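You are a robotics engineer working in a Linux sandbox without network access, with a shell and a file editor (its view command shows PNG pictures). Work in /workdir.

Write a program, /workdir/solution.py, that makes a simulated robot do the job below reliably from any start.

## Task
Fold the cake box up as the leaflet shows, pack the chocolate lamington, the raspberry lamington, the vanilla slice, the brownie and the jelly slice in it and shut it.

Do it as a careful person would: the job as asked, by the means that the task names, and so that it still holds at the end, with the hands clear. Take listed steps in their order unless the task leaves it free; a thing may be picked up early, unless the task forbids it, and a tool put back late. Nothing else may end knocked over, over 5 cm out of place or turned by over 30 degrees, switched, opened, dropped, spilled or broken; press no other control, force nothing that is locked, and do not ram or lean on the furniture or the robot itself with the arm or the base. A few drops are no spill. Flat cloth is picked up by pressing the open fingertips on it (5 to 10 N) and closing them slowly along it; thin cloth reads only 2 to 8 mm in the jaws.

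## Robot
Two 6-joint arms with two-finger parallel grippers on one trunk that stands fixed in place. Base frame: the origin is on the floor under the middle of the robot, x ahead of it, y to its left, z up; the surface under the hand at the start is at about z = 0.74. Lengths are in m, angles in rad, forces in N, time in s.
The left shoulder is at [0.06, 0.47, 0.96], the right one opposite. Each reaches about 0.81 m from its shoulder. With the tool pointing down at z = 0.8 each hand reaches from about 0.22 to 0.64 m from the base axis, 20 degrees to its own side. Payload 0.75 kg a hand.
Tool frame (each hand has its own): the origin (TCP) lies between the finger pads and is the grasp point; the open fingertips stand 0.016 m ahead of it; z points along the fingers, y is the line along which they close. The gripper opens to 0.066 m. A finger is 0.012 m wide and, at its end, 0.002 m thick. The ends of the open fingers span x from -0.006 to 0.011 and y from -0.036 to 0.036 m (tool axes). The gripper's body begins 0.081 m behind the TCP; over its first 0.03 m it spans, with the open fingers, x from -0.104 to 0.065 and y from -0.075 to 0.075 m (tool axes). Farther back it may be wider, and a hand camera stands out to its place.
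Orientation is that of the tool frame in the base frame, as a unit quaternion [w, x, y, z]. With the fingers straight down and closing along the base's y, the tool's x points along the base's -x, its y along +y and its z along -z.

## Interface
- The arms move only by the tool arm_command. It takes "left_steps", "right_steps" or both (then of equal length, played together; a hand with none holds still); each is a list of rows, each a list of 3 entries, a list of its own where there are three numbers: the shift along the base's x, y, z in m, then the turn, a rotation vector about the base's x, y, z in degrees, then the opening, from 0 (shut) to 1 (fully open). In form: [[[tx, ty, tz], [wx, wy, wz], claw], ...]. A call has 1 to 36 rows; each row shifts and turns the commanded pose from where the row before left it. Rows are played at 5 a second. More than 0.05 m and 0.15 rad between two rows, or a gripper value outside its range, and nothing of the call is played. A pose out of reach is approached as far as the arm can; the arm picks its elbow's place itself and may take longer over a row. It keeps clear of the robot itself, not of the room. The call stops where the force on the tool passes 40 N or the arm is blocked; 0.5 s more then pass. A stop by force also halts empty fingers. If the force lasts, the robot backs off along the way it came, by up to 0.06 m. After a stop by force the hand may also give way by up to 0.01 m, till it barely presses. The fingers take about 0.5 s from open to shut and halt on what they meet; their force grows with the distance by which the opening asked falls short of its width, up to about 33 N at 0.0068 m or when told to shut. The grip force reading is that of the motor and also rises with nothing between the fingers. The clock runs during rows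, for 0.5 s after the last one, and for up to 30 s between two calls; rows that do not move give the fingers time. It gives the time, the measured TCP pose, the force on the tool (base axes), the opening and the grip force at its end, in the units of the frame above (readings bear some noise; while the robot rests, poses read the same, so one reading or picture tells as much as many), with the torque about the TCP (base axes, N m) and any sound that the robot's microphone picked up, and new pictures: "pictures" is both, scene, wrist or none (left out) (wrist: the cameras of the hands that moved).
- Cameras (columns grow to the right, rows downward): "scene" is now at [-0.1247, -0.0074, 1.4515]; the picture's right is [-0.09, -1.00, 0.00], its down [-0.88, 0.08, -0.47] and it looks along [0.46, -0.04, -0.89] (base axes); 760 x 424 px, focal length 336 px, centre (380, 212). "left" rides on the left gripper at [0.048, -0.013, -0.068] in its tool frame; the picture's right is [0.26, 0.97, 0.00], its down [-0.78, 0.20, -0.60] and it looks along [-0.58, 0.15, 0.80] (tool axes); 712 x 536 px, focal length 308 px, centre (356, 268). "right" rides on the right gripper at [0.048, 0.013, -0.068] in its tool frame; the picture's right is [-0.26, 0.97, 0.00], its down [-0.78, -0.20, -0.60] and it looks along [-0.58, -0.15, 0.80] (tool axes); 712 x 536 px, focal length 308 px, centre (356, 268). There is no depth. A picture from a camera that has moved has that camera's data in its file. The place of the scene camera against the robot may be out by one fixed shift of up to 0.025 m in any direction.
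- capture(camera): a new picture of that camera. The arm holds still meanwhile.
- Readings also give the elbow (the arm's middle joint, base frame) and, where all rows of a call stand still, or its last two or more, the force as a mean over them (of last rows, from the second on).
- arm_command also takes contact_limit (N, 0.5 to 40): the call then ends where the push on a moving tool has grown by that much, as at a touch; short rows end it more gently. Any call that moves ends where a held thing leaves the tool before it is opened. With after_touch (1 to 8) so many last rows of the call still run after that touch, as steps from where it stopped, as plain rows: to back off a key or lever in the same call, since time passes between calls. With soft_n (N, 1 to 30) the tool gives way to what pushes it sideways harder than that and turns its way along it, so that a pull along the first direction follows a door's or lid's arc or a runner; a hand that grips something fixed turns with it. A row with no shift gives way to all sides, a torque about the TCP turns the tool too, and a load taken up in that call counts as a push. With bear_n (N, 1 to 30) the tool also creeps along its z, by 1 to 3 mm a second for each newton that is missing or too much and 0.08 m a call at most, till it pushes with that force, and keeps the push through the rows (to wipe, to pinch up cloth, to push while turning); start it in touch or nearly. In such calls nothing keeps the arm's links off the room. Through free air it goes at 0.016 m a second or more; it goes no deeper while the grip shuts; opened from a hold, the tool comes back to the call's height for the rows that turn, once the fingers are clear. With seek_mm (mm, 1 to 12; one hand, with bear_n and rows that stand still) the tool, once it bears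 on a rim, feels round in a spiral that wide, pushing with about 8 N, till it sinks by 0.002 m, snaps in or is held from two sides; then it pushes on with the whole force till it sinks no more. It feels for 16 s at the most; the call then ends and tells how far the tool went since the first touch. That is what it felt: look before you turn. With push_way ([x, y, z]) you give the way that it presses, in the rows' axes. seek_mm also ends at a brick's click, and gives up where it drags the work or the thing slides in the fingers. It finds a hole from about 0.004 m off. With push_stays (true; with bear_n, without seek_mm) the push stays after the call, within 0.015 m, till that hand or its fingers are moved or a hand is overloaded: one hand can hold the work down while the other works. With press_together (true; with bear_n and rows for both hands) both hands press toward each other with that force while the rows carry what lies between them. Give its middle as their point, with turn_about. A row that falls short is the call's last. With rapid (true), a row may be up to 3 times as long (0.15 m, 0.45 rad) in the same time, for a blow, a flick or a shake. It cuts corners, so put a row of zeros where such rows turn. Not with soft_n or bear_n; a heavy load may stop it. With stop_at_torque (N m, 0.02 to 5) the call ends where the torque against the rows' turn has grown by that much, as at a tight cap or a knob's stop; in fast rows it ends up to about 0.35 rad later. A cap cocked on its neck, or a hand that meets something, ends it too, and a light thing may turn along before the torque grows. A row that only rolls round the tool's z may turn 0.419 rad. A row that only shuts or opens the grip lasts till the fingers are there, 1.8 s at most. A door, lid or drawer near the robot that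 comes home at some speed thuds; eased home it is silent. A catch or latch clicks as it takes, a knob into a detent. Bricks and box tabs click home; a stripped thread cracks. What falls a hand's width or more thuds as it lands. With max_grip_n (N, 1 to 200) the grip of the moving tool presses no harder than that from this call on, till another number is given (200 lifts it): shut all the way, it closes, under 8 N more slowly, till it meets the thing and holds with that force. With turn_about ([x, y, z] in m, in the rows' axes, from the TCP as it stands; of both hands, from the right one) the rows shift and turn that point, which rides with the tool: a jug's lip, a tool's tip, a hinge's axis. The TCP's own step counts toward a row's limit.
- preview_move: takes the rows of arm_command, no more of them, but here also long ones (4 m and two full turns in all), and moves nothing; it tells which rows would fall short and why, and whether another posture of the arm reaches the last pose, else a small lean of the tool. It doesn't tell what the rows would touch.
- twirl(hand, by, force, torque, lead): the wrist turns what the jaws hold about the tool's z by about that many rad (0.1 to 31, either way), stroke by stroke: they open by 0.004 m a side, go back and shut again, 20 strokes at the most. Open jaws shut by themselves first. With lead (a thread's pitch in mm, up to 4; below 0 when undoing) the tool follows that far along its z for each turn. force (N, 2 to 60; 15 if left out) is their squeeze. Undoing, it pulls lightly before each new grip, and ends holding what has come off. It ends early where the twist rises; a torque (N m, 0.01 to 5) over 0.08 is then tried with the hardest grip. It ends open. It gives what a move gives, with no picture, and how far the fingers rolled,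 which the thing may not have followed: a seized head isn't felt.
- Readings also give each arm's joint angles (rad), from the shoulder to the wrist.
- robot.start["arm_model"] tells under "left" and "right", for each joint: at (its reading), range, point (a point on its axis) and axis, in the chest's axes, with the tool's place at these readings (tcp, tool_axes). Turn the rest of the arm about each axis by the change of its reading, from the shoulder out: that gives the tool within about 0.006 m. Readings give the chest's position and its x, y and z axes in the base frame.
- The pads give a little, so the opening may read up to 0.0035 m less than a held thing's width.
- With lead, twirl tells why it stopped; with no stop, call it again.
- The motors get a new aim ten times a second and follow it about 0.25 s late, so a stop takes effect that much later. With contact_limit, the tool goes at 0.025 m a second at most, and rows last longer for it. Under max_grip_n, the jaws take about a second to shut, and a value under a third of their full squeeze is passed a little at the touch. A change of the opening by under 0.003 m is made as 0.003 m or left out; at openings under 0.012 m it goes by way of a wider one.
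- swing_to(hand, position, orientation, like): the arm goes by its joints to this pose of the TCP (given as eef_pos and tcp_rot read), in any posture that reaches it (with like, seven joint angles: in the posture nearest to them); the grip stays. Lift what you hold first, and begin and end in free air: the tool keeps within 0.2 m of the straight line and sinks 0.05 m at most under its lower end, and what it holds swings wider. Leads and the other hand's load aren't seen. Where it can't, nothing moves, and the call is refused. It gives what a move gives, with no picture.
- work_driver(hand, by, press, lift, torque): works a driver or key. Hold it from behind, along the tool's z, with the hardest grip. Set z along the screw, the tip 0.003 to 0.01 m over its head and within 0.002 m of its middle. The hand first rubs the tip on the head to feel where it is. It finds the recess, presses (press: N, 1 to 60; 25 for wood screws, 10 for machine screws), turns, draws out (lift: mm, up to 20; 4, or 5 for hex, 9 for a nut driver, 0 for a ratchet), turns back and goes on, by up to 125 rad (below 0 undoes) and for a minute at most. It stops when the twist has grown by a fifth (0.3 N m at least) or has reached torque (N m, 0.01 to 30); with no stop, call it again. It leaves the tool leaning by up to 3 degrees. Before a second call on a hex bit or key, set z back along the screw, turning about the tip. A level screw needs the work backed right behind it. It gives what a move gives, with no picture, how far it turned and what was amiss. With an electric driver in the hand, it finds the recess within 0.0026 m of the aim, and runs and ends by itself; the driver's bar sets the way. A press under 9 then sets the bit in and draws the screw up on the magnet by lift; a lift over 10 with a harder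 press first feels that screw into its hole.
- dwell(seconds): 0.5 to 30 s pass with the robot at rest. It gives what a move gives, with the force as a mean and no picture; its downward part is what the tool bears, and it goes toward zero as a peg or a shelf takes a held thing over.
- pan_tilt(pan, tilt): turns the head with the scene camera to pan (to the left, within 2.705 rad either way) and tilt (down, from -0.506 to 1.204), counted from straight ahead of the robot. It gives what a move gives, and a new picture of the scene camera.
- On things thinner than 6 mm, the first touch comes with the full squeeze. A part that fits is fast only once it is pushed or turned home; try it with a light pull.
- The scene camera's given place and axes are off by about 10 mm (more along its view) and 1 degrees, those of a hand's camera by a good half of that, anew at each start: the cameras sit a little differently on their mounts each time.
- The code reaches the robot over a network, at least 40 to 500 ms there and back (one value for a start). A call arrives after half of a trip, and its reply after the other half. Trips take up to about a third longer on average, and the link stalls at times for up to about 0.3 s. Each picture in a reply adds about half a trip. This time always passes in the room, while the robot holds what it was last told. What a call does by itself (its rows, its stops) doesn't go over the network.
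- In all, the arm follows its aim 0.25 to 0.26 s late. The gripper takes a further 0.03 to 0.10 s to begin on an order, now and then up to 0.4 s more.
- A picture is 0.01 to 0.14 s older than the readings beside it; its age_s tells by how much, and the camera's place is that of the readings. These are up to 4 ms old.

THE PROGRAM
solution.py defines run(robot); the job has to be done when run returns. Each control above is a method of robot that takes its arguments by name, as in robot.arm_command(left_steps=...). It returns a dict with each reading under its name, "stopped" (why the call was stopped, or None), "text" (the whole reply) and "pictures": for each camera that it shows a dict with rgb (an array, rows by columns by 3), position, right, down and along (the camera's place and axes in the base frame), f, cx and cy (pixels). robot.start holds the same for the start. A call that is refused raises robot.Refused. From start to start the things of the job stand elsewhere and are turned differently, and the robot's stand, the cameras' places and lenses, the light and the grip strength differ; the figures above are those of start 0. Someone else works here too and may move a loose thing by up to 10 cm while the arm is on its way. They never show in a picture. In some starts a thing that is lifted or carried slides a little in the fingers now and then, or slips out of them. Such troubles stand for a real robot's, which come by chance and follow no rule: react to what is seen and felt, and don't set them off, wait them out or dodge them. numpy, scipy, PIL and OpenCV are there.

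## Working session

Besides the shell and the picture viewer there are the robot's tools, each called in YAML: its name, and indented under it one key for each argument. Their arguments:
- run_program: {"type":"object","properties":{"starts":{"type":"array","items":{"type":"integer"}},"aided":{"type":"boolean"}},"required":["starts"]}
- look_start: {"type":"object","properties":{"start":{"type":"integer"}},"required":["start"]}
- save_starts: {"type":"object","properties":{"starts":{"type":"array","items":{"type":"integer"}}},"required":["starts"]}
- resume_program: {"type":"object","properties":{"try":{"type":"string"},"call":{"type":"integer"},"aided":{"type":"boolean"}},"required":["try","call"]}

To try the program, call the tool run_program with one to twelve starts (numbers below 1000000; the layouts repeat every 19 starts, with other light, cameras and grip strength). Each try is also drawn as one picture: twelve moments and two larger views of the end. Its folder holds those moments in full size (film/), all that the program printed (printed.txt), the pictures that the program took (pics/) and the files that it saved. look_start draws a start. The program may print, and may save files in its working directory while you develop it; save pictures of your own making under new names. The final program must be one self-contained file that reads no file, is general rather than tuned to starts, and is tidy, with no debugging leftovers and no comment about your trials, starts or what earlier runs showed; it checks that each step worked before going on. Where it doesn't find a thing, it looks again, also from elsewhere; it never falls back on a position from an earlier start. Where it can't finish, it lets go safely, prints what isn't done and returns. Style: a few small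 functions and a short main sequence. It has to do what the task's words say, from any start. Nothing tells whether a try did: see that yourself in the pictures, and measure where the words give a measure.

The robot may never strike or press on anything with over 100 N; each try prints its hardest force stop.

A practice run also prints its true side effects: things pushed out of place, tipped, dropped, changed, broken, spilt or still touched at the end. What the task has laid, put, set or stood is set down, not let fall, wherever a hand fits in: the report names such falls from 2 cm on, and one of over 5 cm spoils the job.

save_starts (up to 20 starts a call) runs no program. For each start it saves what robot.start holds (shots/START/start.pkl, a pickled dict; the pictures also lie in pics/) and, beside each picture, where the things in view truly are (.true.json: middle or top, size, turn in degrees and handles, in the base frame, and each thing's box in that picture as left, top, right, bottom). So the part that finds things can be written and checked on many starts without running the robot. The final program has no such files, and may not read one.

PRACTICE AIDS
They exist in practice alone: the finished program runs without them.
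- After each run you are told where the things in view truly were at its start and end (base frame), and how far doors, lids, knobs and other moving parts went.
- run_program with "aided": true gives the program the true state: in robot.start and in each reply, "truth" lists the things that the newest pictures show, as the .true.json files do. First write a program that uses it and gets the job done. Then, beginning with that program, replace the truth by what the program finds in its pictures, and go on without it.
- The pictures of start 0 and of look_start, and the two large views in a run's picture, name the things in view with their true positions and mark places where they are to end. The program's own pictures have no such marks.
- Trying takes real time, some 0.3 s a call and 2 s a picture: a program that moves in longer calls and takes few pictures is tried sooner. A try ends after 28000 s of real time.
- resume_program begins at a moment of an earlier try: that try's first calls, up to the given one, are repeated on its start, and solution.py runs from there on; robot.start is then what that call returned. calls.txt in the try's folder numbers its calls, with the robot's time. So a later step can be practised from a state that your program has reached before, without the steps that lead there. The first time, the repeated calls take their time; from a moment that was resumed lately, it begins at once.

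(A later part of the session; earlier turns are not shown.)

```bash
cd /workdir; cat c4_fold.py c5_front.py
```

```text
# ---------------------------------------------------------------- folding with one hand

class Jaws:
    """Poses of a hand that closes across a crease, in that crease's frame (x out along the flat panel, z up)."""

    def __init__(self, rig, frame, hand='left', camera_side=(-1, 1, 0)):
        self.rig, self.frame, self.hand = rig, frame, hand
        self.flip = np.sign(self.F[:3, 1] @ camera_side)

    @property
    def F(self):
        return self.frame()

    def at(self, x, z, lean=0., jaws=66., finger=0, y=0.):
        """Waypoint with the outer (1) or inner (-1) fingertip, or their middle (0), at x, y, z; the hand leans outward."""
        T = self.F @ shift(x, y, z) @ turn(Y, lean) @ shift(-finger * jaws / 2) @ turn(Z, -90 * self.flip) @ DOWN
        return T, jaws

    def tip(self, finger):
        return carry(inv(self.F) @ self.rig.tool(self.hand), finger * self.flip * self.rig.width(self.hand) / 2 * Y)

    def lean(self):
        z = (inv(self.F) @ self.rig.tool(self.hand))[:3, 2]
        return np.degrees(np.arctan2(-z[0], -z[2]))

    def torque(self):
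        return self.F[:3, 1] @ self.rig.now[self.hand + '_wrist_torque']

    def swept(self, x, z, lean, about, degrees):
        """The hand's poses, from where it is, as it shifts and leans about a point."""
        F, here = self.F, self.rig.tool(self.hand)
        about = self.tip(0) if about is None else np.asarray(about, float)
        return [F @ shift(x * u, 0, z * u) @ turn(Y, lean * u, about) @ inv(F) @ here
                for u in np.linspace(0, 1, int(abs(lean) / degrees - .01) + 2)]

    def step(self, x=0., z=0., lean=0., about=None, degrees=6., **options):
        """Shifts and leans the hand's aim, so that a push that it exerts is kept."""
        rig, hand = self.rig, self.hand
        way = [rig.arms[hand].forward(q)[0] for q in rig.solve(hand, self.swept(x, z, lean, about, degrees))]
        aim = nudge(rig.aim[hand], -rig.trim[hand])
        return rig.play({hand: [(nudge(aim, gap(way[0], T)), rig.jaws[hand]) for T in way[1:]]}, degrees=8, **options)

    def go(self, x=0., z=0., lean=0., about=None, degrees=6., **options):
        """Shifts and leans the hand from where it is."""
        jaws = self.rig.jaws[self.hand]
        return self.rig.move(self.hand, *[(T, jaws) for T in self.swept(x, z, lean, about, degrees)[1:]], degrees=8, **options)

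    def leave(self, mm=70.):
        """Draws the hand back along its fingers."""
        return self.go(mm * sin(self.lean()), mm * cos(self.lean()), mm=15)


def drag(rig, goal):
    """Slides the box to a pose on the table under two fingertips."""
    grasp, push = shift(0, 0, 3) @ DOWN, -15 * Z
    rig.travel('left', shift(z=60) @ rig.box() @ grasp)
    rig.look('left')
    rig.settle('left', shift(z=6) @ rig.box() @ grasp, 66, 2)
    here, d = rig.box() @ grasp, gap(rig.box(), goal)
    rig.move('left', (here, 66), (here, 66, push), mm=5)
    say(rig.st('left'))
    rub = .5 * push[2] * -np.r_[d[:2], 0] / (norm(d[:2]) + 10)
    rig.move('left', *[(nudge(here, u * d), 66, push + rub) for u in np.linspace(.1, 1, 10)])
    say(rig.st('left'))
    rig.disturbed(8, 3, rig.tool('left') @ inv(here))
    rig.move('left', (rig.tool('left'), 66), (shift(z=70) @ rig.tool('left'), 66))
    rig.look('left')
    say('drag', gap(goal, rig.box()))


def inward(rig, hand):
    """Which way along a crease the middle of the box lies."""
    return np.sign(carry(inv(hand.F), rig.box()[:3, 3])[1])


def pinch_ear(rig, ear):
    """Raises a flat ear a little: one fingertip holds the side down, the other lifts the ear's end by friction."""
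    hand = Jaws(rig, lambda: rig.hinge(ear))
    y = 4 * inward(rig, hand)
    rig.travel('left', *hand.at(64, 50, 5.5, finger=1, y=y))
    rig.look('left')
    rig.settle('left', *hand.at(62, 9, 5.5, finger=1, y=y))
    rig.look('left')
    rig.settle('left', *hand.at(60.5, 3.5, 5.5, finger=1, y=y))
    rig.press('left', *hand.at(60.5, 0, 5.5, finger=1, y=y), 22)
    least = hand.torque()
    say('pinch', rig.st('left', hand.F, hand.flip), f'L{hand.lean():.1f} T{least:.2f}', end='')
    for n in range(12):
        hand.step(lean=-(1.5 if n == 0 else .5))
        least = min(least, hand.torque())
        if hand.torque() > least + .45:
            break
    say(' n', n, rig.st('left', hand.F, hand.flip), f'L{hand.lean():.1f} T{hand.torque():.2f}')
    rig.grip('left', 0, 8)
    say(rig.st('left', hand.F, hand.flip), end='')
    hand.step(lean=-34, about=hand.tip(-1), degrees=6)
    say(rig.st('left', hand.F, hand.flip), end='')
    rig.grip('left', 66)
    hand.go(z=50, lean=30)
    rig.disturbed()
    say('=>', rig.A())


def raise_side(rig, side, ear, tilt=54):
    """Takes the raised ear edge to edge and bends the side up by it."""
    hand = Jaws(rig, lambda: rig.hinge(side))
    e = rig.angle(ear)
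    y = (93 + 35 * cos(e)) * np.sign((inv(hand.F) @ rig.hinge(ear))[1, 3])
    z = max(3, 35 * sin(e) - 4)
    rig.travel('left', *hand.at(27, z + 40, y=y), height=50)
    rig.look('left')
    rig.settle('left', *hand.at(27, z + 16, y=y))
    rig.settle('left', *hand.at(27, z, y=y))
    say('edge', rig.st('left', hand.F), end='')
    rig.grip('left', 0, 25)
    say(rig.st('left', hand.F), end='')
    hand.go(z=4, lean=-tilt, about=(0, 0, 0))
    say(rig.st('left', hand.F), end='')
    rig.now.update(rig.robot.dwell(seconds=5))
    hand.go(z=3, lean=.5 * tilt, about=(0, 0, 0))
    say(rig.st('left', hand.F), end='')
    rig.grip('left', 58)
    hand.leave(50)
    rig.disturbed()
    say('=>', rig.A())


def fold(rig, creases, end, lean=12., y=0., hold=0., deepest=30., push=0.):
    """Catches a raised panel's edge on the outer finger, draws the panel into the jaws and bends it over.

    It hangs on one or more creases in a row, which share the bend.
    """
    hand, H = Jaws(rig, lambda: rig.hinge(creases[0])), flat_hinge(creases[-1])
    length = carry(inv(H), [(*corner, 0) for corner in PANELS[creases[-1]][3]])[:, 0].max()
    rest = np.array([rig.angle(name) for name in creases])
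    start, peak = rest.sum(), shared(rest, end)

    def edge(angles):
        return carry(inv(hand.F) @ rig.bent(dict(zip(creases, angles)))[creases[-1]] @ H, (length, 0, -1.5))[::2]

    depth = min(deepest, (edge(rest)[1] + 1) / cos(lean))

    def holding(angles, lean, jaws=None, out=0., back=0.):
        up, across, normal = (np.array([sin(a), cos(a)]) for a in (lean, lean + 90, -sum(angles)))
        tip = edge(angles) + (back - depth) * up + (out - .095 * depth) * across
        width = (3 + (edge(angles) - tip) @ normal) / sin(sum(angles) + lean)
        return hand.at(*tip, lean, jaws or width, 1, y)[0], jaws or 0, -push * Z * (sum(angles) > start + 5)

    jaws = min(66, depth / np.tan(np.radians(start + lean)) + 26)
    rig.travel('left', *holding(rest, lean, jaws, 8, depth + 25)[:2], height=50)
    rig.look('left')
    rig.settle('left', *holding(rest, lean, jaws, 6, depth + 8)[:2])
    rig.settle('left', *holding(rest, lean, jaws, 5, 2)[:2], tries=1)
    rig.settle('left', *holding(rest, lean, jaws, 0, 0)[:2], tries=1)
    say(f'fold d{depth:.0f}', rig.st('left', hand.F, hand.flip), end='')
    rig.move('left', holding(rest, lean, jaws - 20), holding(rest, lean), mm=3)
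    say(rig.st('left', hand.F, hand.flip), end='')
    rig.move('left', *[holding(shared(rest, a), min(lean, 87 - a)) for a in np.linspace(start, end, 18)[1:]], degrees=6)
    say(rig.st('left', hand.F, hand.flip), end='')
    if hold:
        rig.now.update(rig.robot.dwell(seconds=hold))
    after = np.maximum(rest, set_after(peak - 4, hold))
    rig.move('left', *[holding(a, 87 - sum(a)) for a in np.linspace(peak, after, 10)[1:]], degrees=7)
    say(rig.st('left', hand.F, hand.flip), end='')
    rig.grip('left', 36)
    hand.leave(depth + 30)
    rig.disturbed()
    say('=>', rig.A())


# ---------------------------------------------------------------- folding with two hands

def reaching(rig, hand, point, least=0):
    """A pose with the fingertips at point, leaning back toward the shoulder as far as the reach demands."""
    way = heading(point - rig.arms[hand].shoulder)
    return max((shift(*point) @ turn(Z, way) @ turn(Y, -lean) @ DOWN for lean in range(least, 53, 4)),
               key=lambda goal: min(4, rig.margin(hand, [goal], alone=True)))


def hold_down(rig, hand, goal, newtons, jaws=0.):
    """Presses the fingertips on the box at this pose."""
    rig.travel(hand, shift(z=45) @ goal, jaws)
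    rig.settle(hand, shift(z=8) @ goal, jaws, 2)
    rig.move(hand, (goal, jaws), (goal, jaws, -newtons * Z), mm=5)
    say('hold', rig.st(hand))


def let_go(rig, hand, mm=60.):
    rig.move(hand, (shift(z=mm) @ rig.tool(hand), rig.jaws[hand]), mm=15)


def ear_grasp(rig, ear, angles, leans=(0, -12, -24)):
    """Hand poses that hold an ear from above at these angles, in the way that leaves the arm most room."""
    def grasp(angle, half_turn, lean):
        T = rig.hinge(ear) @ turn(Y, -angle)
        p = carry(T, (40, 0, 0))
        return shift(p[0], p[1], 30) @ turn(Z, heading(T[:3, 0]) + half_turn) @ turn(Y, lean) @ DOWN

    ways = [[grasp(a, half_turn, lean) for a in angles] for half_turn in (0, 180) for lean in leans]
    say([round(rig.margin('left', way)) for way in ways])
    return max(ways, key=lambda way: min(25, rig.margin('left', way)))


def take(rig, goal, jaws=30., height=90.):
    """Comes down on an upright wall with the left hand and grips it."""
    rig.travel('left', goal @ shift(z=-45), jaws, height)
    rig.settle('left', goal @ shift(z=-32), jaws, 1.5)
    rig.move('left', (goal, jaws))
    rig.grip('left', 0)


def shove(rig, goal):
    """Takes the box by a side and sets it down at this pose."""
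    path = [nudge(rig.box(), u * gap(rig.box(), goal)) for u in np.linspace(0, 1, 5)]
    way = max(([T @ shift(x, 0, 32) @ turn(Z, yaw) @ DOWN for T in path] for x in (-90, 90) for yaw in (90, -90)),
              key=lambda way: rig.margin('left', way))
    take(rig, way[0])
    before = rig.tool('left')
    rig.move('left', *[(shift(z=4) @ T, 0) for T in way], (way[-1], 0), mm=15)
    say('shove', rig.st('left'), end='')
    rig.disturbed(5, 2, rig.tool('left') @ inv(before))
    rig.grip('left', 30)
    rig.move('left', (shift(z=50) @ rig.tool('left'), 30), (shift(z=90) @ rig.tool('left'), 66), mm=20)
    rig.look('left')
    say(gap(goal, rig.box()), rig.A())


def fold_ear(rig, ear, end=140, hold=20):
    """Turns an ear in between the left fingers, while the right hand keeps the box from turning along."""
    angles = np.linspace(rig.angle(ear), end, 15)
    way = ear_grasp(rig, ear, angles)
    take(rig, way[0])
    say('ear', rig.st('left'), end='')
    rig.move('left', *[(T, 0) for T in way], degrees=8)
    say(rig.st('left'), end='')
    rig.now.update(rig.robot.dwell(seconds=hold))
    rig.move('left', *[(T, 0) for a, T in zip(angles[::-1], way[::-1]) if a > 85], degrees=8)
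    say(rig.st('left'), end='')
    rig.grip('left', 30)
    rig.move('left', (shift(z=60) @ rig.tool('left'), 30))
    rig.disturbed()
    say('=>', rig.A())


def start_wall(rig, wall, ear, tilt=52, hold=20):
    """Gives a flat wall its first bend: holds the box by an ear and tips it over that wall's crease."""
    hand = Jaws(rig, lambda: rig.hinge(wall))
    take(rig, ear_grasp(rig, ear, [rig.angle(ear)], (0,))[0])
    say('tip', rig.st('left'), end='')
    hand.go(z=-4 * rig.give('left'), lean=tilt, about=(0, 0, 1.5))
    say(rig.st('left'), end='')
    rig.now.update(rig.robot.dwell(seconds=hold))
    hand.go(z=2, lean=-hand.lean(), about=(0, 0, 1.5))
    say(rig.st('left'), end='')
    rig.grip('left', 30)
    rig.move('left', (shift(z=60) @ rig.tool('left'), 30))
    rig.disturbed()
    say('=>', rig.A())


def tip_over(rig, wall, end=88, hold=25, newtons=14):
    """Bends a flat wall up: holds the box by the top corner of a side and tips it over onto that wall."""
    F, side = rig.hinge(wall), 'left side'
    corner = carry(inv(F) @ rig.frames()[side], (-134.5, 84 * np.sign(PANELS[wall][1][1]), 0))
    grasp = shift(*corner) @ turn(Y, -33) @ turn(Z, 180) @ DOWN

    def at(angle, share):
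        return F @ turn(Y, angle) @ grasp, 0, share * newtons * (.4 * cos(angle) * F[:3, 0] - Z)

    say(rig.margin('left', [at(a, 0)[0] for a in range(0, end, 11)]))
    take(rig, at(0, 0)[0])
    say('tip', rig.st('left'), end='')
    way = [at(a, min(1, 1.4 - a / 110)) for a in np.linspace(0, end, 13)]
    for i in range(0, 12, 3):
        rig.move('left', *way[i:i + 4], degrees=6)
        say(rig.st('left'), end='')
    rig.now.update(rig.robot.dwell(seconds=hold))
    rig.move('left', *[at(a, .3 * a / end) for a in np.linspace(end, 0, 13)[1:]], degrees=8)
    say(rig.st('left'), end='')
    rig.grip('left', 30)
    rig.move('left', (rig.tool('left') @ shift(z=-60), 30))
    rig.disturbed()
    say('=>', rig.A())


ROLL = ('front wall', 'wall top', 'inner wall')


def on_roll(rig, angles, along, x=0.):
    """A point on the outside of the inner wall, so far from its crease, with the front's creases at these angles."""
    return carry(rig.bent(dict(zip(ROLL, angles)))['inner wall'], (x, -156.5 - along, -1.5))


def raise_front(rig, end=88):
    """The right fingertips push the front wall up, while the left holds the base."""
    rest, ahead = np.array([rig.angle(name) for name in ROLL]), rig.box()[:3, 1]
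    stages = np.r_[[rest], np.linspace(rest + [8, 3, 3], (end, rest[1] + 7, rest[2] + 6), 8)]
    slopes = np.maximum(stages.sum(1), 64)
    points = [on_roll(rig, a, 49, -15) + (14 * cos(slope) - 5) * ahead - 14 * sin(slope) * Z for a, slope in zip(stages, slopes)]
    R = reaching(rig, 'right', points[-1], least=44)[:3, :3]
    rig.travel('right', pose(R, points[0] - 35 * ahead + 35 * Z), 0, 90)
    rig.settle('right', pose(R, points[0] - 15 * ahead), 0, 2)
    hold_down(rig, 'left', rig.box() @ shift(0, 50, 3) @ DOWN, 20, 66)
    way = [(pose(R, p), 0, 3 * ahead) for p in points]
    rig.move('right', *way[:2])
    say(rig.st('right'), end='')
    rig.move('right', *way[2:])
    say(rig.st('right'), end='')
    rig.now.update(rig.robot.dwell(seconds=30))
    rig.move('right', *[(nudge(T, np.r_[6 * Z - 6 * ahead, 0, 0, 0]), 0) for T, _, _ in way[-2:2:-1]])
    let_go(rig, 'left', 90)
    rig.travel('right', shift(-30, -120, 90) @ way[3][0], 0)
    rig.disturbed()
    say('=>', rig.A())


def lock_front(rig):
    """Rolls the inner wall over the ears and down, with the other finger behind the front wall, and squeezes it home."""
    hand = Jaws(rig, lambda: rig.hinge('front wall'), camera_side=(-1, 0, 0))
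    rest, ahead = np.array([rig.angle(name) for name in ROLL]), rig.box()[:3, 1]

    def at(angles, lean, jaws, finger, push=0 * Z, along=32, off=0.):
        x, _, z = carry(inv(hand.F), on_roll(rig, angles, along)) + off * np.array([sin(sum(angles)), 0, -cos(sum(angles))])
        return *hand.at(x, z, lean, jaws, finger), push

    def rolling(angles):
        slope = max(0, sum(angles) - 180)
        lean, x = 14 * cos(slope), carry(inv(hand.F), on_roll(rig, angles, 38))[0]
        jaws = min(66, (1.5 + 12 * cos(slope) ** 2 + 53 * cos(angles[0]) - x) / cos(lean))
        return at(angles, lean, jaws, -1, 8 * (-Z + (.2 - slope / 110) * ahead), 38)

    rig.travel('left', *at(rest, 88 - sum(rest), 36, 1, along=75, off=16)[:2])
    rig.look('left')
    rig.settle('left', *at(rest, 88 - sum(rest), 36, 1, along=60, off=16)[:2])
    rig.settle('left', *at(rest, 88 - sum(rest), 36, 1, off=16)[:2], tries=1)
    rig.grip('left', 0)
    say('lock', rig.st('left'), end='')
    rig.move('left', *[at(shared(rest, a), 87 - a, 0, 1, -2 * Z) for a in np.linspace(sum(rest), 148, 8)], degrees=6)
    say(rig.st('left'), end='')
    level = shared(rest, 176)
    rig.move('left', at(shared(rest, 148), -58, 14, 1, -3 * Z),
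             *[at(shared(rest, a), lean, jaws, 1, -newtons * Z) for a, lean, jaws, newtons in
               np.linspace((150, -52, 30, 4), (176, 10, 30, 8), 8)], degrees=6)
    say(rig.st('left'), end='')
    rig.move('left', at(level, 10, 4, 1, -8 * Z), at(level, -8, 4, -1, -8 * Z, 38), at(level, -8, 66, -1, -8 * Z, 38), mm=4, degrees=5)
    say(rig.st('left'), end='')
    rig.move('left', at(level, 14, 66, -1, -8 * Z, 38), *[rolling(a) for a in np.linspace(level, (90, 50, 80), 5)], mm=5)
    say(rig.st('left'), end='')
    rig.move('left', *[rolling(a) for a in np.linspace((90, 50, 80), (90, 90, 90), 6)[1:]], mm=5)
    say(rig.st('left'), end='')
    rig.grip('left', 0)
    say(rig.st('left'), end='')
    hand.step(z=-12 * rig.give('left'))
    say(rig.st('left'), end='')
    rig.grip('left', 36)
    hand.leave(70)
    rig.disturbed()
    say('=>', rig.A())
```

```bash
cd /workdir; cat dev.py exp.py mk.py t1.py f.sh; cat sim.py; nproc; free -g
```

```text
# ================================================================ development only
import pickle, base64, time
np.set_printoptions(precision=1, suppress=True, linewidth=200)
SHORT = dict(zip(CREASES, 'RS LS RFE LFE RBE LBE FW WT IW BW LID FL RW LW'.split()))
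KEEP = ('x', 'P', 'aim', 'trim', 'going', 'jaws', 'mount')


class Spy:
    def __init__(s, robot, n0, T):
        s.r, s.n, s.T, s.start, s.Refused, s.log, s.rig = robot, n0, T, robot.start, robot.Refused, {}, None
        s.take(robot.start)

    def take(s, r):
        for t in r.get('truth', []): s.T[t['name']] = t

    def __getattr__(s, name):
        def call(**k):
            if s.rig: s.rig.snap()
            r = getattr(s.r, name)(**k); s.n += 1; s.take(r)
            for l in r['text'].split('\n'):
                if l.strip() and not l.startswith(('taken', 'time_s', 'left_', 'right_', 'chest', 'head pan', 'left joints allow', 'right joints allow', 'stops so far', 'picture')):
                    print(f'  [{s.n}] ' + l.replace('hand out of reach, approached as far as the arm can', 'OOR')[:120])
            return r
        return call


class Dev(Rig):
    def __init__(s, robot, pin=True):
        st = pickle.loads(base64.b64decode(RESUME)) if RESUME else None
        spy = Spy(robot, st['n'] if st else 0, st['T'] if st else {})
        s.pin, s.looks, s.score = pin, [], 0
        if st:
            spy.start = {**st['now'], **robot.start, 'arm_model': st['now']['arm_model'], 'chest position': st['now']['chest position']}
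        super().__init__(spy); spy.rig = s; s.spy = spy
        if st: s.__dict__.update(st['state'])

    def snap(s):
        extra = {k: v for k, v in s.__dict__.items() if k in KEEP or k in getattr(Rig, 'MORE', ())}
        now = {k: v for k, v in s.now.items() if k not in ('pictures', 'truth', 'text')}
        now.update({k: s.spy.start[k] for k in ('arm_model', 'chest position')})
        s.spy.log[s.spy.n] = pickle.dumps(dict(n=s.spy.n, T=s.spy.T, now=now, state=extra))

    def play(s, *a, **k):
        s.snap(); keep = s.spy.rig; s.spy.rig = None
        try: return super().play(*a, **k)
        finally: s.spy.rig = keep

    def truth(s):
        T = s.spy.T; b = T['cake box']
        return np.r_[1000 * (np.array(b['centre']) - [0, 0, .7415]), b['yaw']], np.array([T.get('cake box ' + c, {'now': 0})['now'] for c in CREASES])

    def A(s):
        return ' '.join(f'{SHORT[c]}={a:.0f}' for c, a in zip(CREASES, s.truth()[1]) if abs(a) > 1.5)

    def st(s, hand, F=None, k=0):
        F = s.box() if F is None else F; p = carry(inv(F) @ s.tool(hand), [0, k * s.width(hand) / 2, 0]); f = F[:3, :3].T @ s.force(hand)
        b = s.truth()[0]; d = carry(inv(s.box()), b[:3])
        return (f' [{s.spy.n}]({p[0]:.0f},{p[1]:.0f},{p[2]:.0f} w{s.width(hand):.0f} g{s.squeeze(hand):.0f} F{f[0]:.0f},{f[1]:.0f},{f[2]:.0f}'
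                f' b{d[0]:.0f},{d[1]:.0f},{b[2]:.0f} y{b[3] - s.x[BOX][5]:.0f} {s.A()})')

    def capture(s, camera):
        p = super().capture(camera)
        s.looks.append(dict(n=s.spy.n, camera=camera, x=s.x.copy(), P=s.P.copy(), mount=dict(s.mount), now={k: v for k, v in s.now.items() if k not in ('text', 'truth')}, T=dict(s.spy.T)))
        s.looks[-1]['now']['pictures'] = {camera: s.now['pictures'][camera]}
        return p

    def use_truth(s):
        b, a = s.truth()
        for i, v, sp in zip((0, 1, 5), b[[0, 1, 3]], (6, 6, 2)): s.forget(BOX.start + i, v, sp)
        for c, v in zip(CREASES, a): s.expect(c, v, .5)

    def look(s, camera, *a, **k):
        if not s.pin:
            p = super().look(camera, *a, **k)
        else:
            p = s.capture(camera)
            b, a = s.truth(); s.disturbed(1, .3)
            if abs(b[:2] - s.x[BOX][:2]).max() > 25 or abs(b[3] - s.x[BOX][5]) > 8: s.use_truth()
            for c, v in zip(CREASES, a): s.expect(c, v, .5)
            s.x, s.P, s.score = s.fit(p, s.x)
        im = np.ascontiguousarray(np.clip(p.rgb[..., ::-1], 0, 255).astype(np.uint8)); cam = s.camera(p)
        for name, T in s.frames().items():
            O = np.array(PANELS[name][3], float); O = carry(T, np.c_[O, np.zeros(len(O))])
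            for a_, b_ in zip(O, np.roll(O, -1, 0)):
                uv, z = p.project(cam, np.linspace(a_, b_, 12)); uv = uv[z > 15]
                if len(uv) > 1: cv2.polylines(im, [np.round(uv * 16).astype(np.int32)], False, (255, 0, 255), 1, cv2.LINE_AA, shift=4)
        cv2.imwrite(f'see_{s.spy.n:03d}_{camera}.jpg', im)
        return p

    def done(s):
        s.snap(); pickle.dump(s.spy.log, open('states.pkl', 'wb')); pickle.dump((s.spy.start['arm_model'], s.looks), open('looks.pkl', 'wb'))


def run(robot):
    rig = Dev(robot); t0 = time.time(); print(time.strftime('%X'))
    try: trial(rig)
    except Failed as e: print('FAILED', e)
    finally: rig.done(); print('real', round(time.time() - t0), 'calls', rig.spy.n)



LEVEL = 1
def say(*a, level=1, **k):
    if level <= LEVEL: print(*a, **k)

LEVEL = 1
def say(*a, level=1, **k):
    if level <= LEVEL: print(*a, **k)

def trial(rig):
    shove(rig,shift(380,275)@turn(Z,-10))
    rig.travel('left',rig.box()@shift(0,60,130)@DOWN)
    raise_front(rig); rig.look('left')
    lock_front(rig); rig.grip('left',66); rig.look('left')
# usage: mk.py [run call]   builds solution.py for experiments (optionally with the state of an earlier try)
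import sys,glob,pickle,base64
st=''
if len(sys.argv)>2:
    d=glob.glob(f'runs/{int(sys.argv[1]):03d}_*')[0]; st=base64.b64encode(pickle.load(open(d+'/states.pkl','rb'))[int(sys.argv[2])]).decode(); print(d)
s=''.join(open(f).read() for f in sorted(glob.glob('c[0-9]_*.py')))
open('solution.py','w').write(s+f'\nRESUME={st!r}\n'+open('dev.py').read()+open('exp.py').read())
import solution
exec(open('sim.py').read()); exec(open('exp.py').read())
sim=Sim((400,380,0),dict(RS=83,LS=82,RFE=83,LFE=76,FW=0,LBE=-10),pad=float(sys.argv[1])); rig=Off(sim)
sim.zoom=.9; sim.centre=(370,270,90); sim.view=(90,0); rig.shots=True
tip_over(rig,'front wall'); rig.look(); lock_front(rig); print(sim.peak); sim.film(4)
sed 's/ \[/\n[/g; s/LBE=-*[0-9]*//' | grep -v '^ *$' | cut -c1-200
# my own rough model (from measurements) of the arms and the blank, for trying out manoeuvres offline
import glob, pickle, copy, sys, mujoco
exec(''.join(open(f).read() for f in sorted(glob.glob('/workdir/c[0-9]_*.py'))))
RESUME=''
exec(open('/workdir/dev.py').read())
START=pickle.load(open('/workdir/shots/10/start.pkl','rb'))
def fmt(v): return ' '.join(f'{x:.6g}' for x in np.ravel(v))
def quat(R): return np.roll(Rotation.from_matrix(R).as_quat(),1)
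def boxpts(lo,hi): return np.array([[x,y,z] for x in (lo[0],hi[0]) for y in (lo[1],hi[1]) for z in (lo[2],hi[2])],float)
def finger(s,L=75): return np.array([[x,s*y,-.5] for x in (-4.8,4.9) for y in (.4,2.4)]+[[x,s*y,-L] for x in (-4.8-.352*L,4.9+.213*L) for y in (.095*L,2.4+.4*L)])
BODY={'rail':boxpts((-22,-77,-120),(18,77,-92)),'cam':boxpts((32,-26,-105),(60,26,-82)),'d405':boxpts((-110,-22,-140),(-55,22,-98)),'palm':boxpts((-40,-35,-200),(36,35,-112))}
def build(k=1.,pad=4.8,wt=1.15,mass=.06,muf=.8,mut=.5,muc=.4,cakes=()):
    meshes={}; 
    def mesh(n,P): meshes[n]=np.array(P,float)/1000; return n
    def panel(n):
        O=np.array(PANELS[n][3],float); par,pt,way,_=PANELS[n]
        if n=='inner wall': O=np.array(rectangle(-87,87,-205.7,-156.5))
        if n=='base': O=np.array(rectangle(-91.5,91.5,-96.5,96.5))
        P=np.r_[np.c_[O,np.full(len(O),1.5)],np.c_[O,np.full(len(O),-1.5)]]
        area=abs(np.cross(np.c_[O,0*O[:,0]],np.roll(np.c_[O,0*O[:,0]],-1,0))[:,2].sum())/2
        g=f'<geom name="{n}" type="mesh" mesh="{mesh("m"+n,P)}" mass="{mass*area/140000}" friction="{muc}" contype="1" conaffinity="15"/>'
        if len(O)==4 and n!='lid flap': g=f'<geom name="{n}" type="box" pos="{fmt(P.mean(0)/1000)}" size="{fmt(np.ptp(P,axis=0)/2000)}" mass="{mass*area/140000}" friction="{muc}" contype="1" conaffinity="15"/>'
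        if par is None: j='<freejoint name="box"/>'
        else:
            H=flat_hinge(n); L=dict(ear=50,wing=175,flap=156).get(n.split()[-1],183)
            kk=k*.22/15*57.3*L/183*(wt if n=='wall top' else 1)
            j=f'<joint name="{n}" pos="{fmt(H[:3,3]/1000)}" axis="{fmt(-H[:3,1])}" stiffness="{kk}" damping="{kk*.01}" armature="2e-5" frictionloss="{kk*.035}" solimpfriction=".995 .999 .001"/>'
        return f'<body name="{n}">{j}{g}'+''.join(panel(c) for c in NAMES if PANELS[c][0]==n)+'</body>'
    arms='';act='';eq=''
    kp=[43,265,227,10.4,37.1,10.4];da=[5.76,20,18.5,1.41,4.8,.6];fl=[.15,2.6,1.3,.05,.1,.03];ar=[.1,.395,.383,.02,.05,.01]
    for h in ('left','right'):
        a=Arm(START,h); s=''
        for i in range(6):
            s+=f'<body name="{h}{i}" gravcomp="1"><inertial pos="{fmt(a.points[i]/1000)}" mass=".3" diaginertia="1e-3 1e-3 1e-3"/><joint name="{h}{i}" pos="{fmt(a.points[i]/1000)}" axis="{fmt(a.axes[i])}" ref="{np.radians(a.at[i])}" range="{fmt(np.radians(a.range[i]))}" damping="{da[i]}" frictionloss="{fl[i]}" armature="{ar[i]}" solimpfriction=".99 .999 .001"/>'
            if i in(1,2): s+=f'<geom name="{h} link{i}" type="capsule" size=".03" fromto="{fmt(a.points[i]/1000)} {fmt(a.points[[0,2,4][i]]/1000)}" contype="{2 if h=="left" else 8}" conaffinity="{8 if h=="left" else 0}"/>'
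            act+=f'<position name="{h}{i}" joint="{h}{i}" kp="{kp[i]}"/>'
        s+=f'<body name="{h}" gravcomp="1" pos="{fmt(a.home[:3,3]/1000)}" quat="{fmt(quat(a.home[:3,:3]))}">'
        for n,P in BODY.items(): s+=f'<geom name="{h} {n}" type="mesh" mesh="{mesh(n,P)}" mass=".05" contype="{2 if h=="left" else 8}" conaffinity="{8 if h=="left" else 0}" friction=".5"/>'
        for sg in(1,-1):
            s+=f'<body gravcomp="1"><joint name="{h}f{sg}" type="slide" axis="0 {sg} 0" range="-.001 .033" armature=".24" damping="60"/><geom name="{h} f{sg:+d}" type="mesh" mesh="{mesh(f"f{sg}",finger(sg))}" mass=".03" friction="{muf} .003" condim="4" contype="{2 if h=="left" else 8}" conaffinity="{8 if h=="left" else 0}"/><geom name="{h} f{sg:+d}p" type="box" size="{pad/1000} .0012 .002" pos="0 {sg*.0012} -.002" mass=".001" friction="{muf}" contype="{2 if h=="left" else 8}" conaffinity="0"/></body>'
            act+=f'<position name="{h}f{sg}" joint="{h}f{sg}" kp="9700" forcerange="-33 33"/>'
        eq+=f'<joint joint1="{h}f1" joint2="{h}f-1" solref=".004 1" solimp=".99 .999 .001"/>'
        arms+=s+'</body>'*7
    ck=''.join(f'<body pos="{c[0]/1000} {c[1]/1000} .018"><freejoint/><geom name="cake{i}" type="mesh" mesh="{mesh("cake",boxpts((-22,-22,-14),(22,22,14)))}" mass=".03" contype="1" conaffinity="15"/></body>' for i,c in enumerate(cakes))
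    b=panel('base')
    xml=f'''<mujoco><compiler angle="radian"/><option timestep=".002" integrator="implicitfast" cone="elliptic" impratio="20" noslip_iterations="3"/><default><geom solref=".005 1" solimp=".97 .995 .0005"/></default>
    <asset>{''.join(f'<mesh name="{n}" vertex="{fmt(P)}"/>' for n,P in meshes.items())}</asset><worldbody><geom name="table" type="plane" size="2 2 .1" friction="{mut}" contype="4" conaffinity="11"/>{b}{arms}{ck}</worldbody><equality>{eq}</equality><actuator>{act}</actuator></mujoco>'''
    return mujoco.MjModel.from_xml_string(xml)

class Sim:
    Refused=ValueError
    def __init__(s,box=(400,330,0),sets={},**k):
        s.m=m=build(**k); s.d=d=mujoco.MjData(m); s.arm={h:Arm(START,h) for h in OFFSET}
        s.cq=np.array([m.joint(c).qposadr[0] for c in CREASES]); s.q={h:np.array([m.joint(f'{h}{i}').qposadr[0] for i in range(6)]) for h in OFFSET}
        s.u={h:m.actuator(h+'0').id for h in OFFSET}; s.set=np.array([sets.get(SHORT[c],0.) for c in CREASES],float)
        d.qpos[:7]=[box[0]/1000,box[1]/1000,.0015,*quat(turn(Z,box[2])[:3,:3])]; d.qpos[s.cq]=np.radians(s.set); s.cj=np.array([m.joint(c).id for c in CREASES]); s.k0=m.jnt_stiffness[s.cj].copy()
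        s.reach=15+np.maximum(0,s.set)*.75; s.set=s.set-.11*s.reach*(s.set>5)
        s.cmd={};s.open={};s.qc={};s.frames=[];s.locked=False;s.peak={}
        for h,p in(('left',(350,350,280)),('right',(350,-150,250))):
            T=shift(*p)@DOWN; q=s.arm[h].posture(T); s.qc[h]=q; d.qpos[s.q[h]]=d.ctrl[s.u[h]:s.u[h]+6]=np.radians(q); s.cmd[h]=T@inv(TIPS); s.open[h]=66.
            d.ctrl[s.u[h]+6:s.u[h]+8]=d.qpos[s.q[h][-1]+1:s.q[h][-1]+3]=.033
        s.wait(.3); s.start={**START,**s.reply()}
    def wait(s,t):
        for _ in range(int(round(t/.02))):
            a=np.degrees(s.d.qpos[s.cq]); e=a-s.set
            s.set=np.maximum(s.set,np.where(a>15,.52*(a-15),-99)); s.reach=np.maximum(s.reach,a-s.set); s.set=np.minimum(s.set,a+s.reach); s.set+=.02*np.where(abs(e)>12,e,0)/160
            s.m.jnt_stiffness[s.cj]=s.k0*15/s.reach
            s.m.qpos_spring[s.cq]=np.radians(s.set)
            if not s.locked and abs(a[6:9]-90).max()<12 and abs(a[6:9].sum()-270)<6: s.locked=True; print('  CLICK')
            if s.locked: s.m.qpos_spring[s.cq[6:9]]=np.pi/2; s.m.jnt_stiffness[[s.m.joint(c).id for c in CREASES[6:9]]]=5
            mujoco.mj_step(s.m,s.d,10)
    def tool(s,h): return pose(s.d.body(h).xmat.reshape(3,3),1000*s.d.body(h).xpos)
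    def wrench(s,h):
        T,J=s.arm[h].forward(np.degrees(s.d.qpos[s.q[h]])); J=np.r_[np.degrees(J[:3])/1000,J[3:]]
        w=-np.linalg.solve(J@J.T+1e-5*np.eye(6),J@s.d.actuator_force[s.u[h]:s.u[h]+6]); return w[:3],w[3:]+np.cross(T[:3,:3]@TIPS[:3,3]/1000,w[:3])
    def reply(s,stopped=None,text=''):
        r=dict(stopped=stopped,text=text+(stopped or ''),time_s=s.d.time)
        for h in OFFSET:
            T=s.tool(h)@inv(TIPS); q=np.zeros(7); q[Arm.JOINTS]=s.d.qpos[s.q[h]]; f,t=s.wrench(h)
            r.update({h+'_eef_pos':T[:3,3]/1000+TABLE_Z*Z,h+'_tcp_rot':quat(T[:3,:3]),h+'_force':f,h+'_wrist_torque':t,h+'_joint angles':q,
                      h+'_width':max(0,s.d.qpos[s.q[h][-1]+1:s.q[h][-1]+3].sum()),h+'_grasp_force':abs(s.d.actuator_force[s.u[h]+6])})
        B=s.d.body('base'); R=B.xmat.reshape(3,3)
        r['truth']=[dict(name='cake box',centre=B.xpos+[0,0,.74],yaw=heading(R[:,0]))]+[dict(name='cake box '+c,now=a) for c,a in zip(CREASES,np.degrees(s.d.qpos[s.cq]))]
        return r
    def dwell(s,seconds): s.calls+=1; s.wait(seconds); return s.reply()
    def arm_command(s,left_steps=None,right_steps=None,max_grip_n=None,**k):
        st={h:r for h,r in(('left',left_steps),('right',right_steps)) if r}; stopped=None; text=''; s.calls+=1
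        for h in st:
            if max_grip_n: g=min(33,max_grip_n); s.m.actuator_forcerange[s.u[h]+6:s.u[h]+8]=-g,33
        for i in range(len(next(iter(st.values())))):
            q0={h:s.qc[h] for h in st}; o0=dict(s.open)
            for h,r in st.items():
                s.cmd[h]=nudge(s.cmd[h],np.r_[1000*np.array(r[i][0]),r[i][1]]); s.open[h]=66*r[i][2]; a=s.arm[h]
                s.qc[h]=np.clip(a.inverse(s.cmd[h]@TIPS,s.qc[h]),*a.range.T); e=gap(a.forward(s.qc[h])[0],s.cmd[h]@TIPS)
                if norm(e[:3])>4 or norm(e[3:])>4: text=f'{h} hand out of reach {e}'
            for j in range(1,6):
                for h in st:
                    s.d.ctrl[s.u[h]:s.u[h]+6]=np.radians(q0[h]+(s.qc[h]-q0[h])*j/5); o=o0[h]+(s.open[h]-o0[h])*j/5
                    s.d.ctrl[s.u[h]+6:s.u[h]+8]=(o if o>.1 else -7)/2000
                s.wait(.04)
            s.note()
            if s.every and (i%s.every==s.every-1): s.shot()
            if any(max([f for n,f in s.contacts(True) if h in n],default=0)>45 and norm(s.wrench(h)[0])>40 for h in st): stopped='force stop'; break
        if stopped or text:
            for h in st: s.qc[h]=np.degrees(s.d.qpos[s.q[h]]); s.d.ctrl[s.u[h]:s.u[h]+6]=s.d.qpos[s.q[h]]; s.cmd[h]=s.tool(h)@inv(TIPS)
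        s.wait(.9); return s.reply(stopped,text)
    every=0; calls=0
    def contacts(s,raw=False):
        out={}; f=np.zeros(6)
        for i,c in enumerate(s.d.contact):
            n=sorted((SHORT.get(s.m.geom(g).name,s.m.geom(g).name.replace('1p','1')) for g in c.geom),key=lambda n:not n.startswith(('left','right')))
            mujoco.mj_contactForce(s.m,s.d,i,f); out['/'.join(n)]=out.get('/'.join(n),0)+f[0]
        out=[(n,f) for n,f in out.items() if f>.7 and not('table' in n and not n.startswith(('left','right')))]
        return out if raw else ' '.join(f'{n.replace("left ","L").replace("right ","R")}:{f:.0f}' for n,f in out)
    def note(s):
        for n,f in s.contacts(True):
            if n.startswith(('left','right')) and ' f' not in n.split('/')[0]: s.peak[n]=max(s.peak.get(n,(0,0)),(round(f),s.calls))
    view=(90,0); centre=None; zoom=1.5; size=(300,240)
    def shot(s,label='',view=None):
        az,el=view or s.view; R=(turn(Z,az)@turn(X,90-el))[:3,:3]; W,H=s.size; im=np.full((H,W,3),255,np.uint8); faces=[]
        c=np.array(s.centre if s.centre is not None else 1000*s.d.body('base').xpos+40*Z)
        px=lambda P:np.round(16*(((P-c)@R)[:,:2]*[s.zoom,-s.zoom]+[W/2,H/2])).astype(np.int32)
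        for g in range(s.m.ngeom):
            n=s.m.geom(g).name; i=s.m.geom_dataid[g]
            if i<0 and n not in PANELS: continue
            V=boxpts(-s.m.geom_size[g],s.m.geom_size[g]) if i<0 else s.m.mesh_vert[s.m.mesh_vertadr[i]:][:s.m.mesh_vertnum[i]]; V=1000*(V@s.d.geom_xmat[g].reshape(3,3).T+s.d.geom_xpos[g])
            col=(60,130,200) if n in PANELS else (200,80,60) if n.startswith('left') else (60,160,60) if n.startswith('right') else (150,100,250)
            if n in PANELS and 'ear' in n: col=(40,40,230)
            faces.append((((V-c)@R)[:,2].mean(),cv2.convexHull(px(V)),col))
        for _,P,col in sorted(faces,key=lambda f:f[0]):
            o=im.copy(); cv2.fillConvexPoly(o,P,col,cv2.LINE_AA,4); im=cv2.addWeighted(o,.25,im,.75,0); cv2.polylines(im,[P],True,col,1,cv2.LINE_AA,4)
        if el==0: y=int(H/2+c[2]*s.zoom); cv2.line(im,(0,y),(W,y),(0,0,0))
        cv2.putText(im,f'{len(s.frames)} {label}',(2,12),0,.4,(0,0,0)); cv2.rectangle(im,(0,0),(W,H),(0,0,0)); s.frames.append(im)
    def film(s,cols=4):
        F=s.frames+[s.frames[0]*0]*(-len(s.frames)%cols); cv2.imwrite('/workdir/a.png',np.vstack([np.hstack(F[i:i+cols]) for i in range(0,len(F),cols)]))

class Off(Dev):
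    noise=0.; rng=np.random.default_rng(0); shots=False
    def __init__(s,sim): s.sim=sim; super().__init__(sim); s.look('left')
    def snap(s): pass
    def look(s,camera='left',*a,**k):
        s.spy.take(s.sim.reply()); b,a=s.truth(); n=s.noise*s.rng.normal(size=17)
        s.x[BOX][[0,1,5]]=b[[0,1,3]]+n[:3]*[1,1,.5]; s.x[ANGLES]=a+1.5*n[3:]
    def st(s,*a,**k):
        if s.shots: s.sim.shot(str(s.spy.n))
        return super().st(*a,**k)[:-1]+' | '+s.sim.contacts()+')'
2
               total        used        free      shared  buff/cache   available
Mem:               3           0           3           0           0           3
Swap:              0           0           0
```

```bash
cd /workdir; ls runs | tail -8; ls runs/039_start10 runs/039_start10/film; cat runs/039_start10/printed.txt | cut -c1-260 | tail -60
```

```text
035_start10
035_start33
036_start10
037_start10
038_start10
039_start10
040_start10
041_start10
runs/039_start10:
calls.txt
film
film.png
looks.pkl
pics
printed.txt
see_126_left.jpg
see_129_right.jpg
see_148_left.jpg
see_152_right.jpg
see_170_left.jpg
see_173_scene.jpg
see_183_left.jpg
see_196_left.jpg
solution.py
states.pkl

runs/039_start10/film:
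00_127s.png
01_144s.png
02_160s.png
03_178s.png
04_203s.png
05_248s.png
06_262s.png
07_293s.png
08_346s.png
09_393s.png
10_431s.png
11_468s.png
shove  [123](-107,8,34 w2 g33 F1,-0,2 b-20,-10,1 y-14 RS=81 LS=89 RFE=-2 LFE=-5 LBE=-10)[-1.6  0.8 -0.  -0.   0.   1. ] RS=81 LS=86 RFE=-2 LFE=-5 LBE=-10
hold  [135](-63,-187,5 w0 g25 F2,8,17 b2,2,0 y-1 RS=81 LS=86 RFE=-2 LFE=-5 LBE=-10)
[-38, -32, -30, 26, 22, 8]
ear  [141](96,-133,32 w2 g33 F-3,2,3 b2,2,0 y0 RS=90 LS=86 RFE=-2 LFE=-5 LBE=-10) [142](69,-64,35 w2 g33 F-5,2,0 b1,2,2 y0 RS=91 LS=86 RFE=140 LFE=-5 LBE=-10 FW=-6 IW=3) [144](56,-94,35 w2 g33 F-4,1,1 b1,2,1 y0 RS=90 LS=86 RFE=89 LFE=-5 LBE=-10 FW=-4 IW=2)=> R
hold  [158](57,-185,7 w0 g26 F6,14,18 b-2,-22,0 y1 RS=84 LS=86 RFE=84 LFE=-5 LBE=-10)
[-6, 21, 36, -82, -61, -48]
ear  [163](-95,-133,30 w2 g33 F3,-1,0 b-2,-22,0 y1 RS=84 LS=87 RFE=84 LFE=-6 LBE=-10) [164](-68,-93,35 w5 g33 F-1,-9,-0 b21,-20,5 y-5 RS=83 LS=70 RFE=84 LFE=125 LBE=-10) [166](-55,-99,33 w2 g33 F-4,-3,5 b27,-18,0 y-8 RS=83 LS=79 RFE=84 LFE=96 LBE=-10)=> RS=83 
shove  [180](-139,79,35 w2 g33 F0,-1,3 b-54,111,1 y20 RS=83 LS=89 RFE=84 LFE=75 LBE=-10)[ 0.3 -3.6 -0.  -0.  -0.  -0.3] RS=83 LS=86 RFE=84 LFE=75 LBE=-10
[49, 13]
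tip  [189](-55,-102,30 w2 g33 F-0,-1,2 b-0,2,0 y0 RS=83 LS=86 RFE=84 LFE=75 LBE=-10) [190](-56,-121,22 w2 g33 F-7,4,13 b-1,-23,64 y0 RS=83 LS=82 RFE=83 LFE=78 LBE=-10 FW=41 BW=-3) [192](-55,-100,36 w2 g33 F4,-3,-2 b1,4,2 y1 RS=83 LS=82 RFE=83 LFE=76 LBE=-10 FW
```

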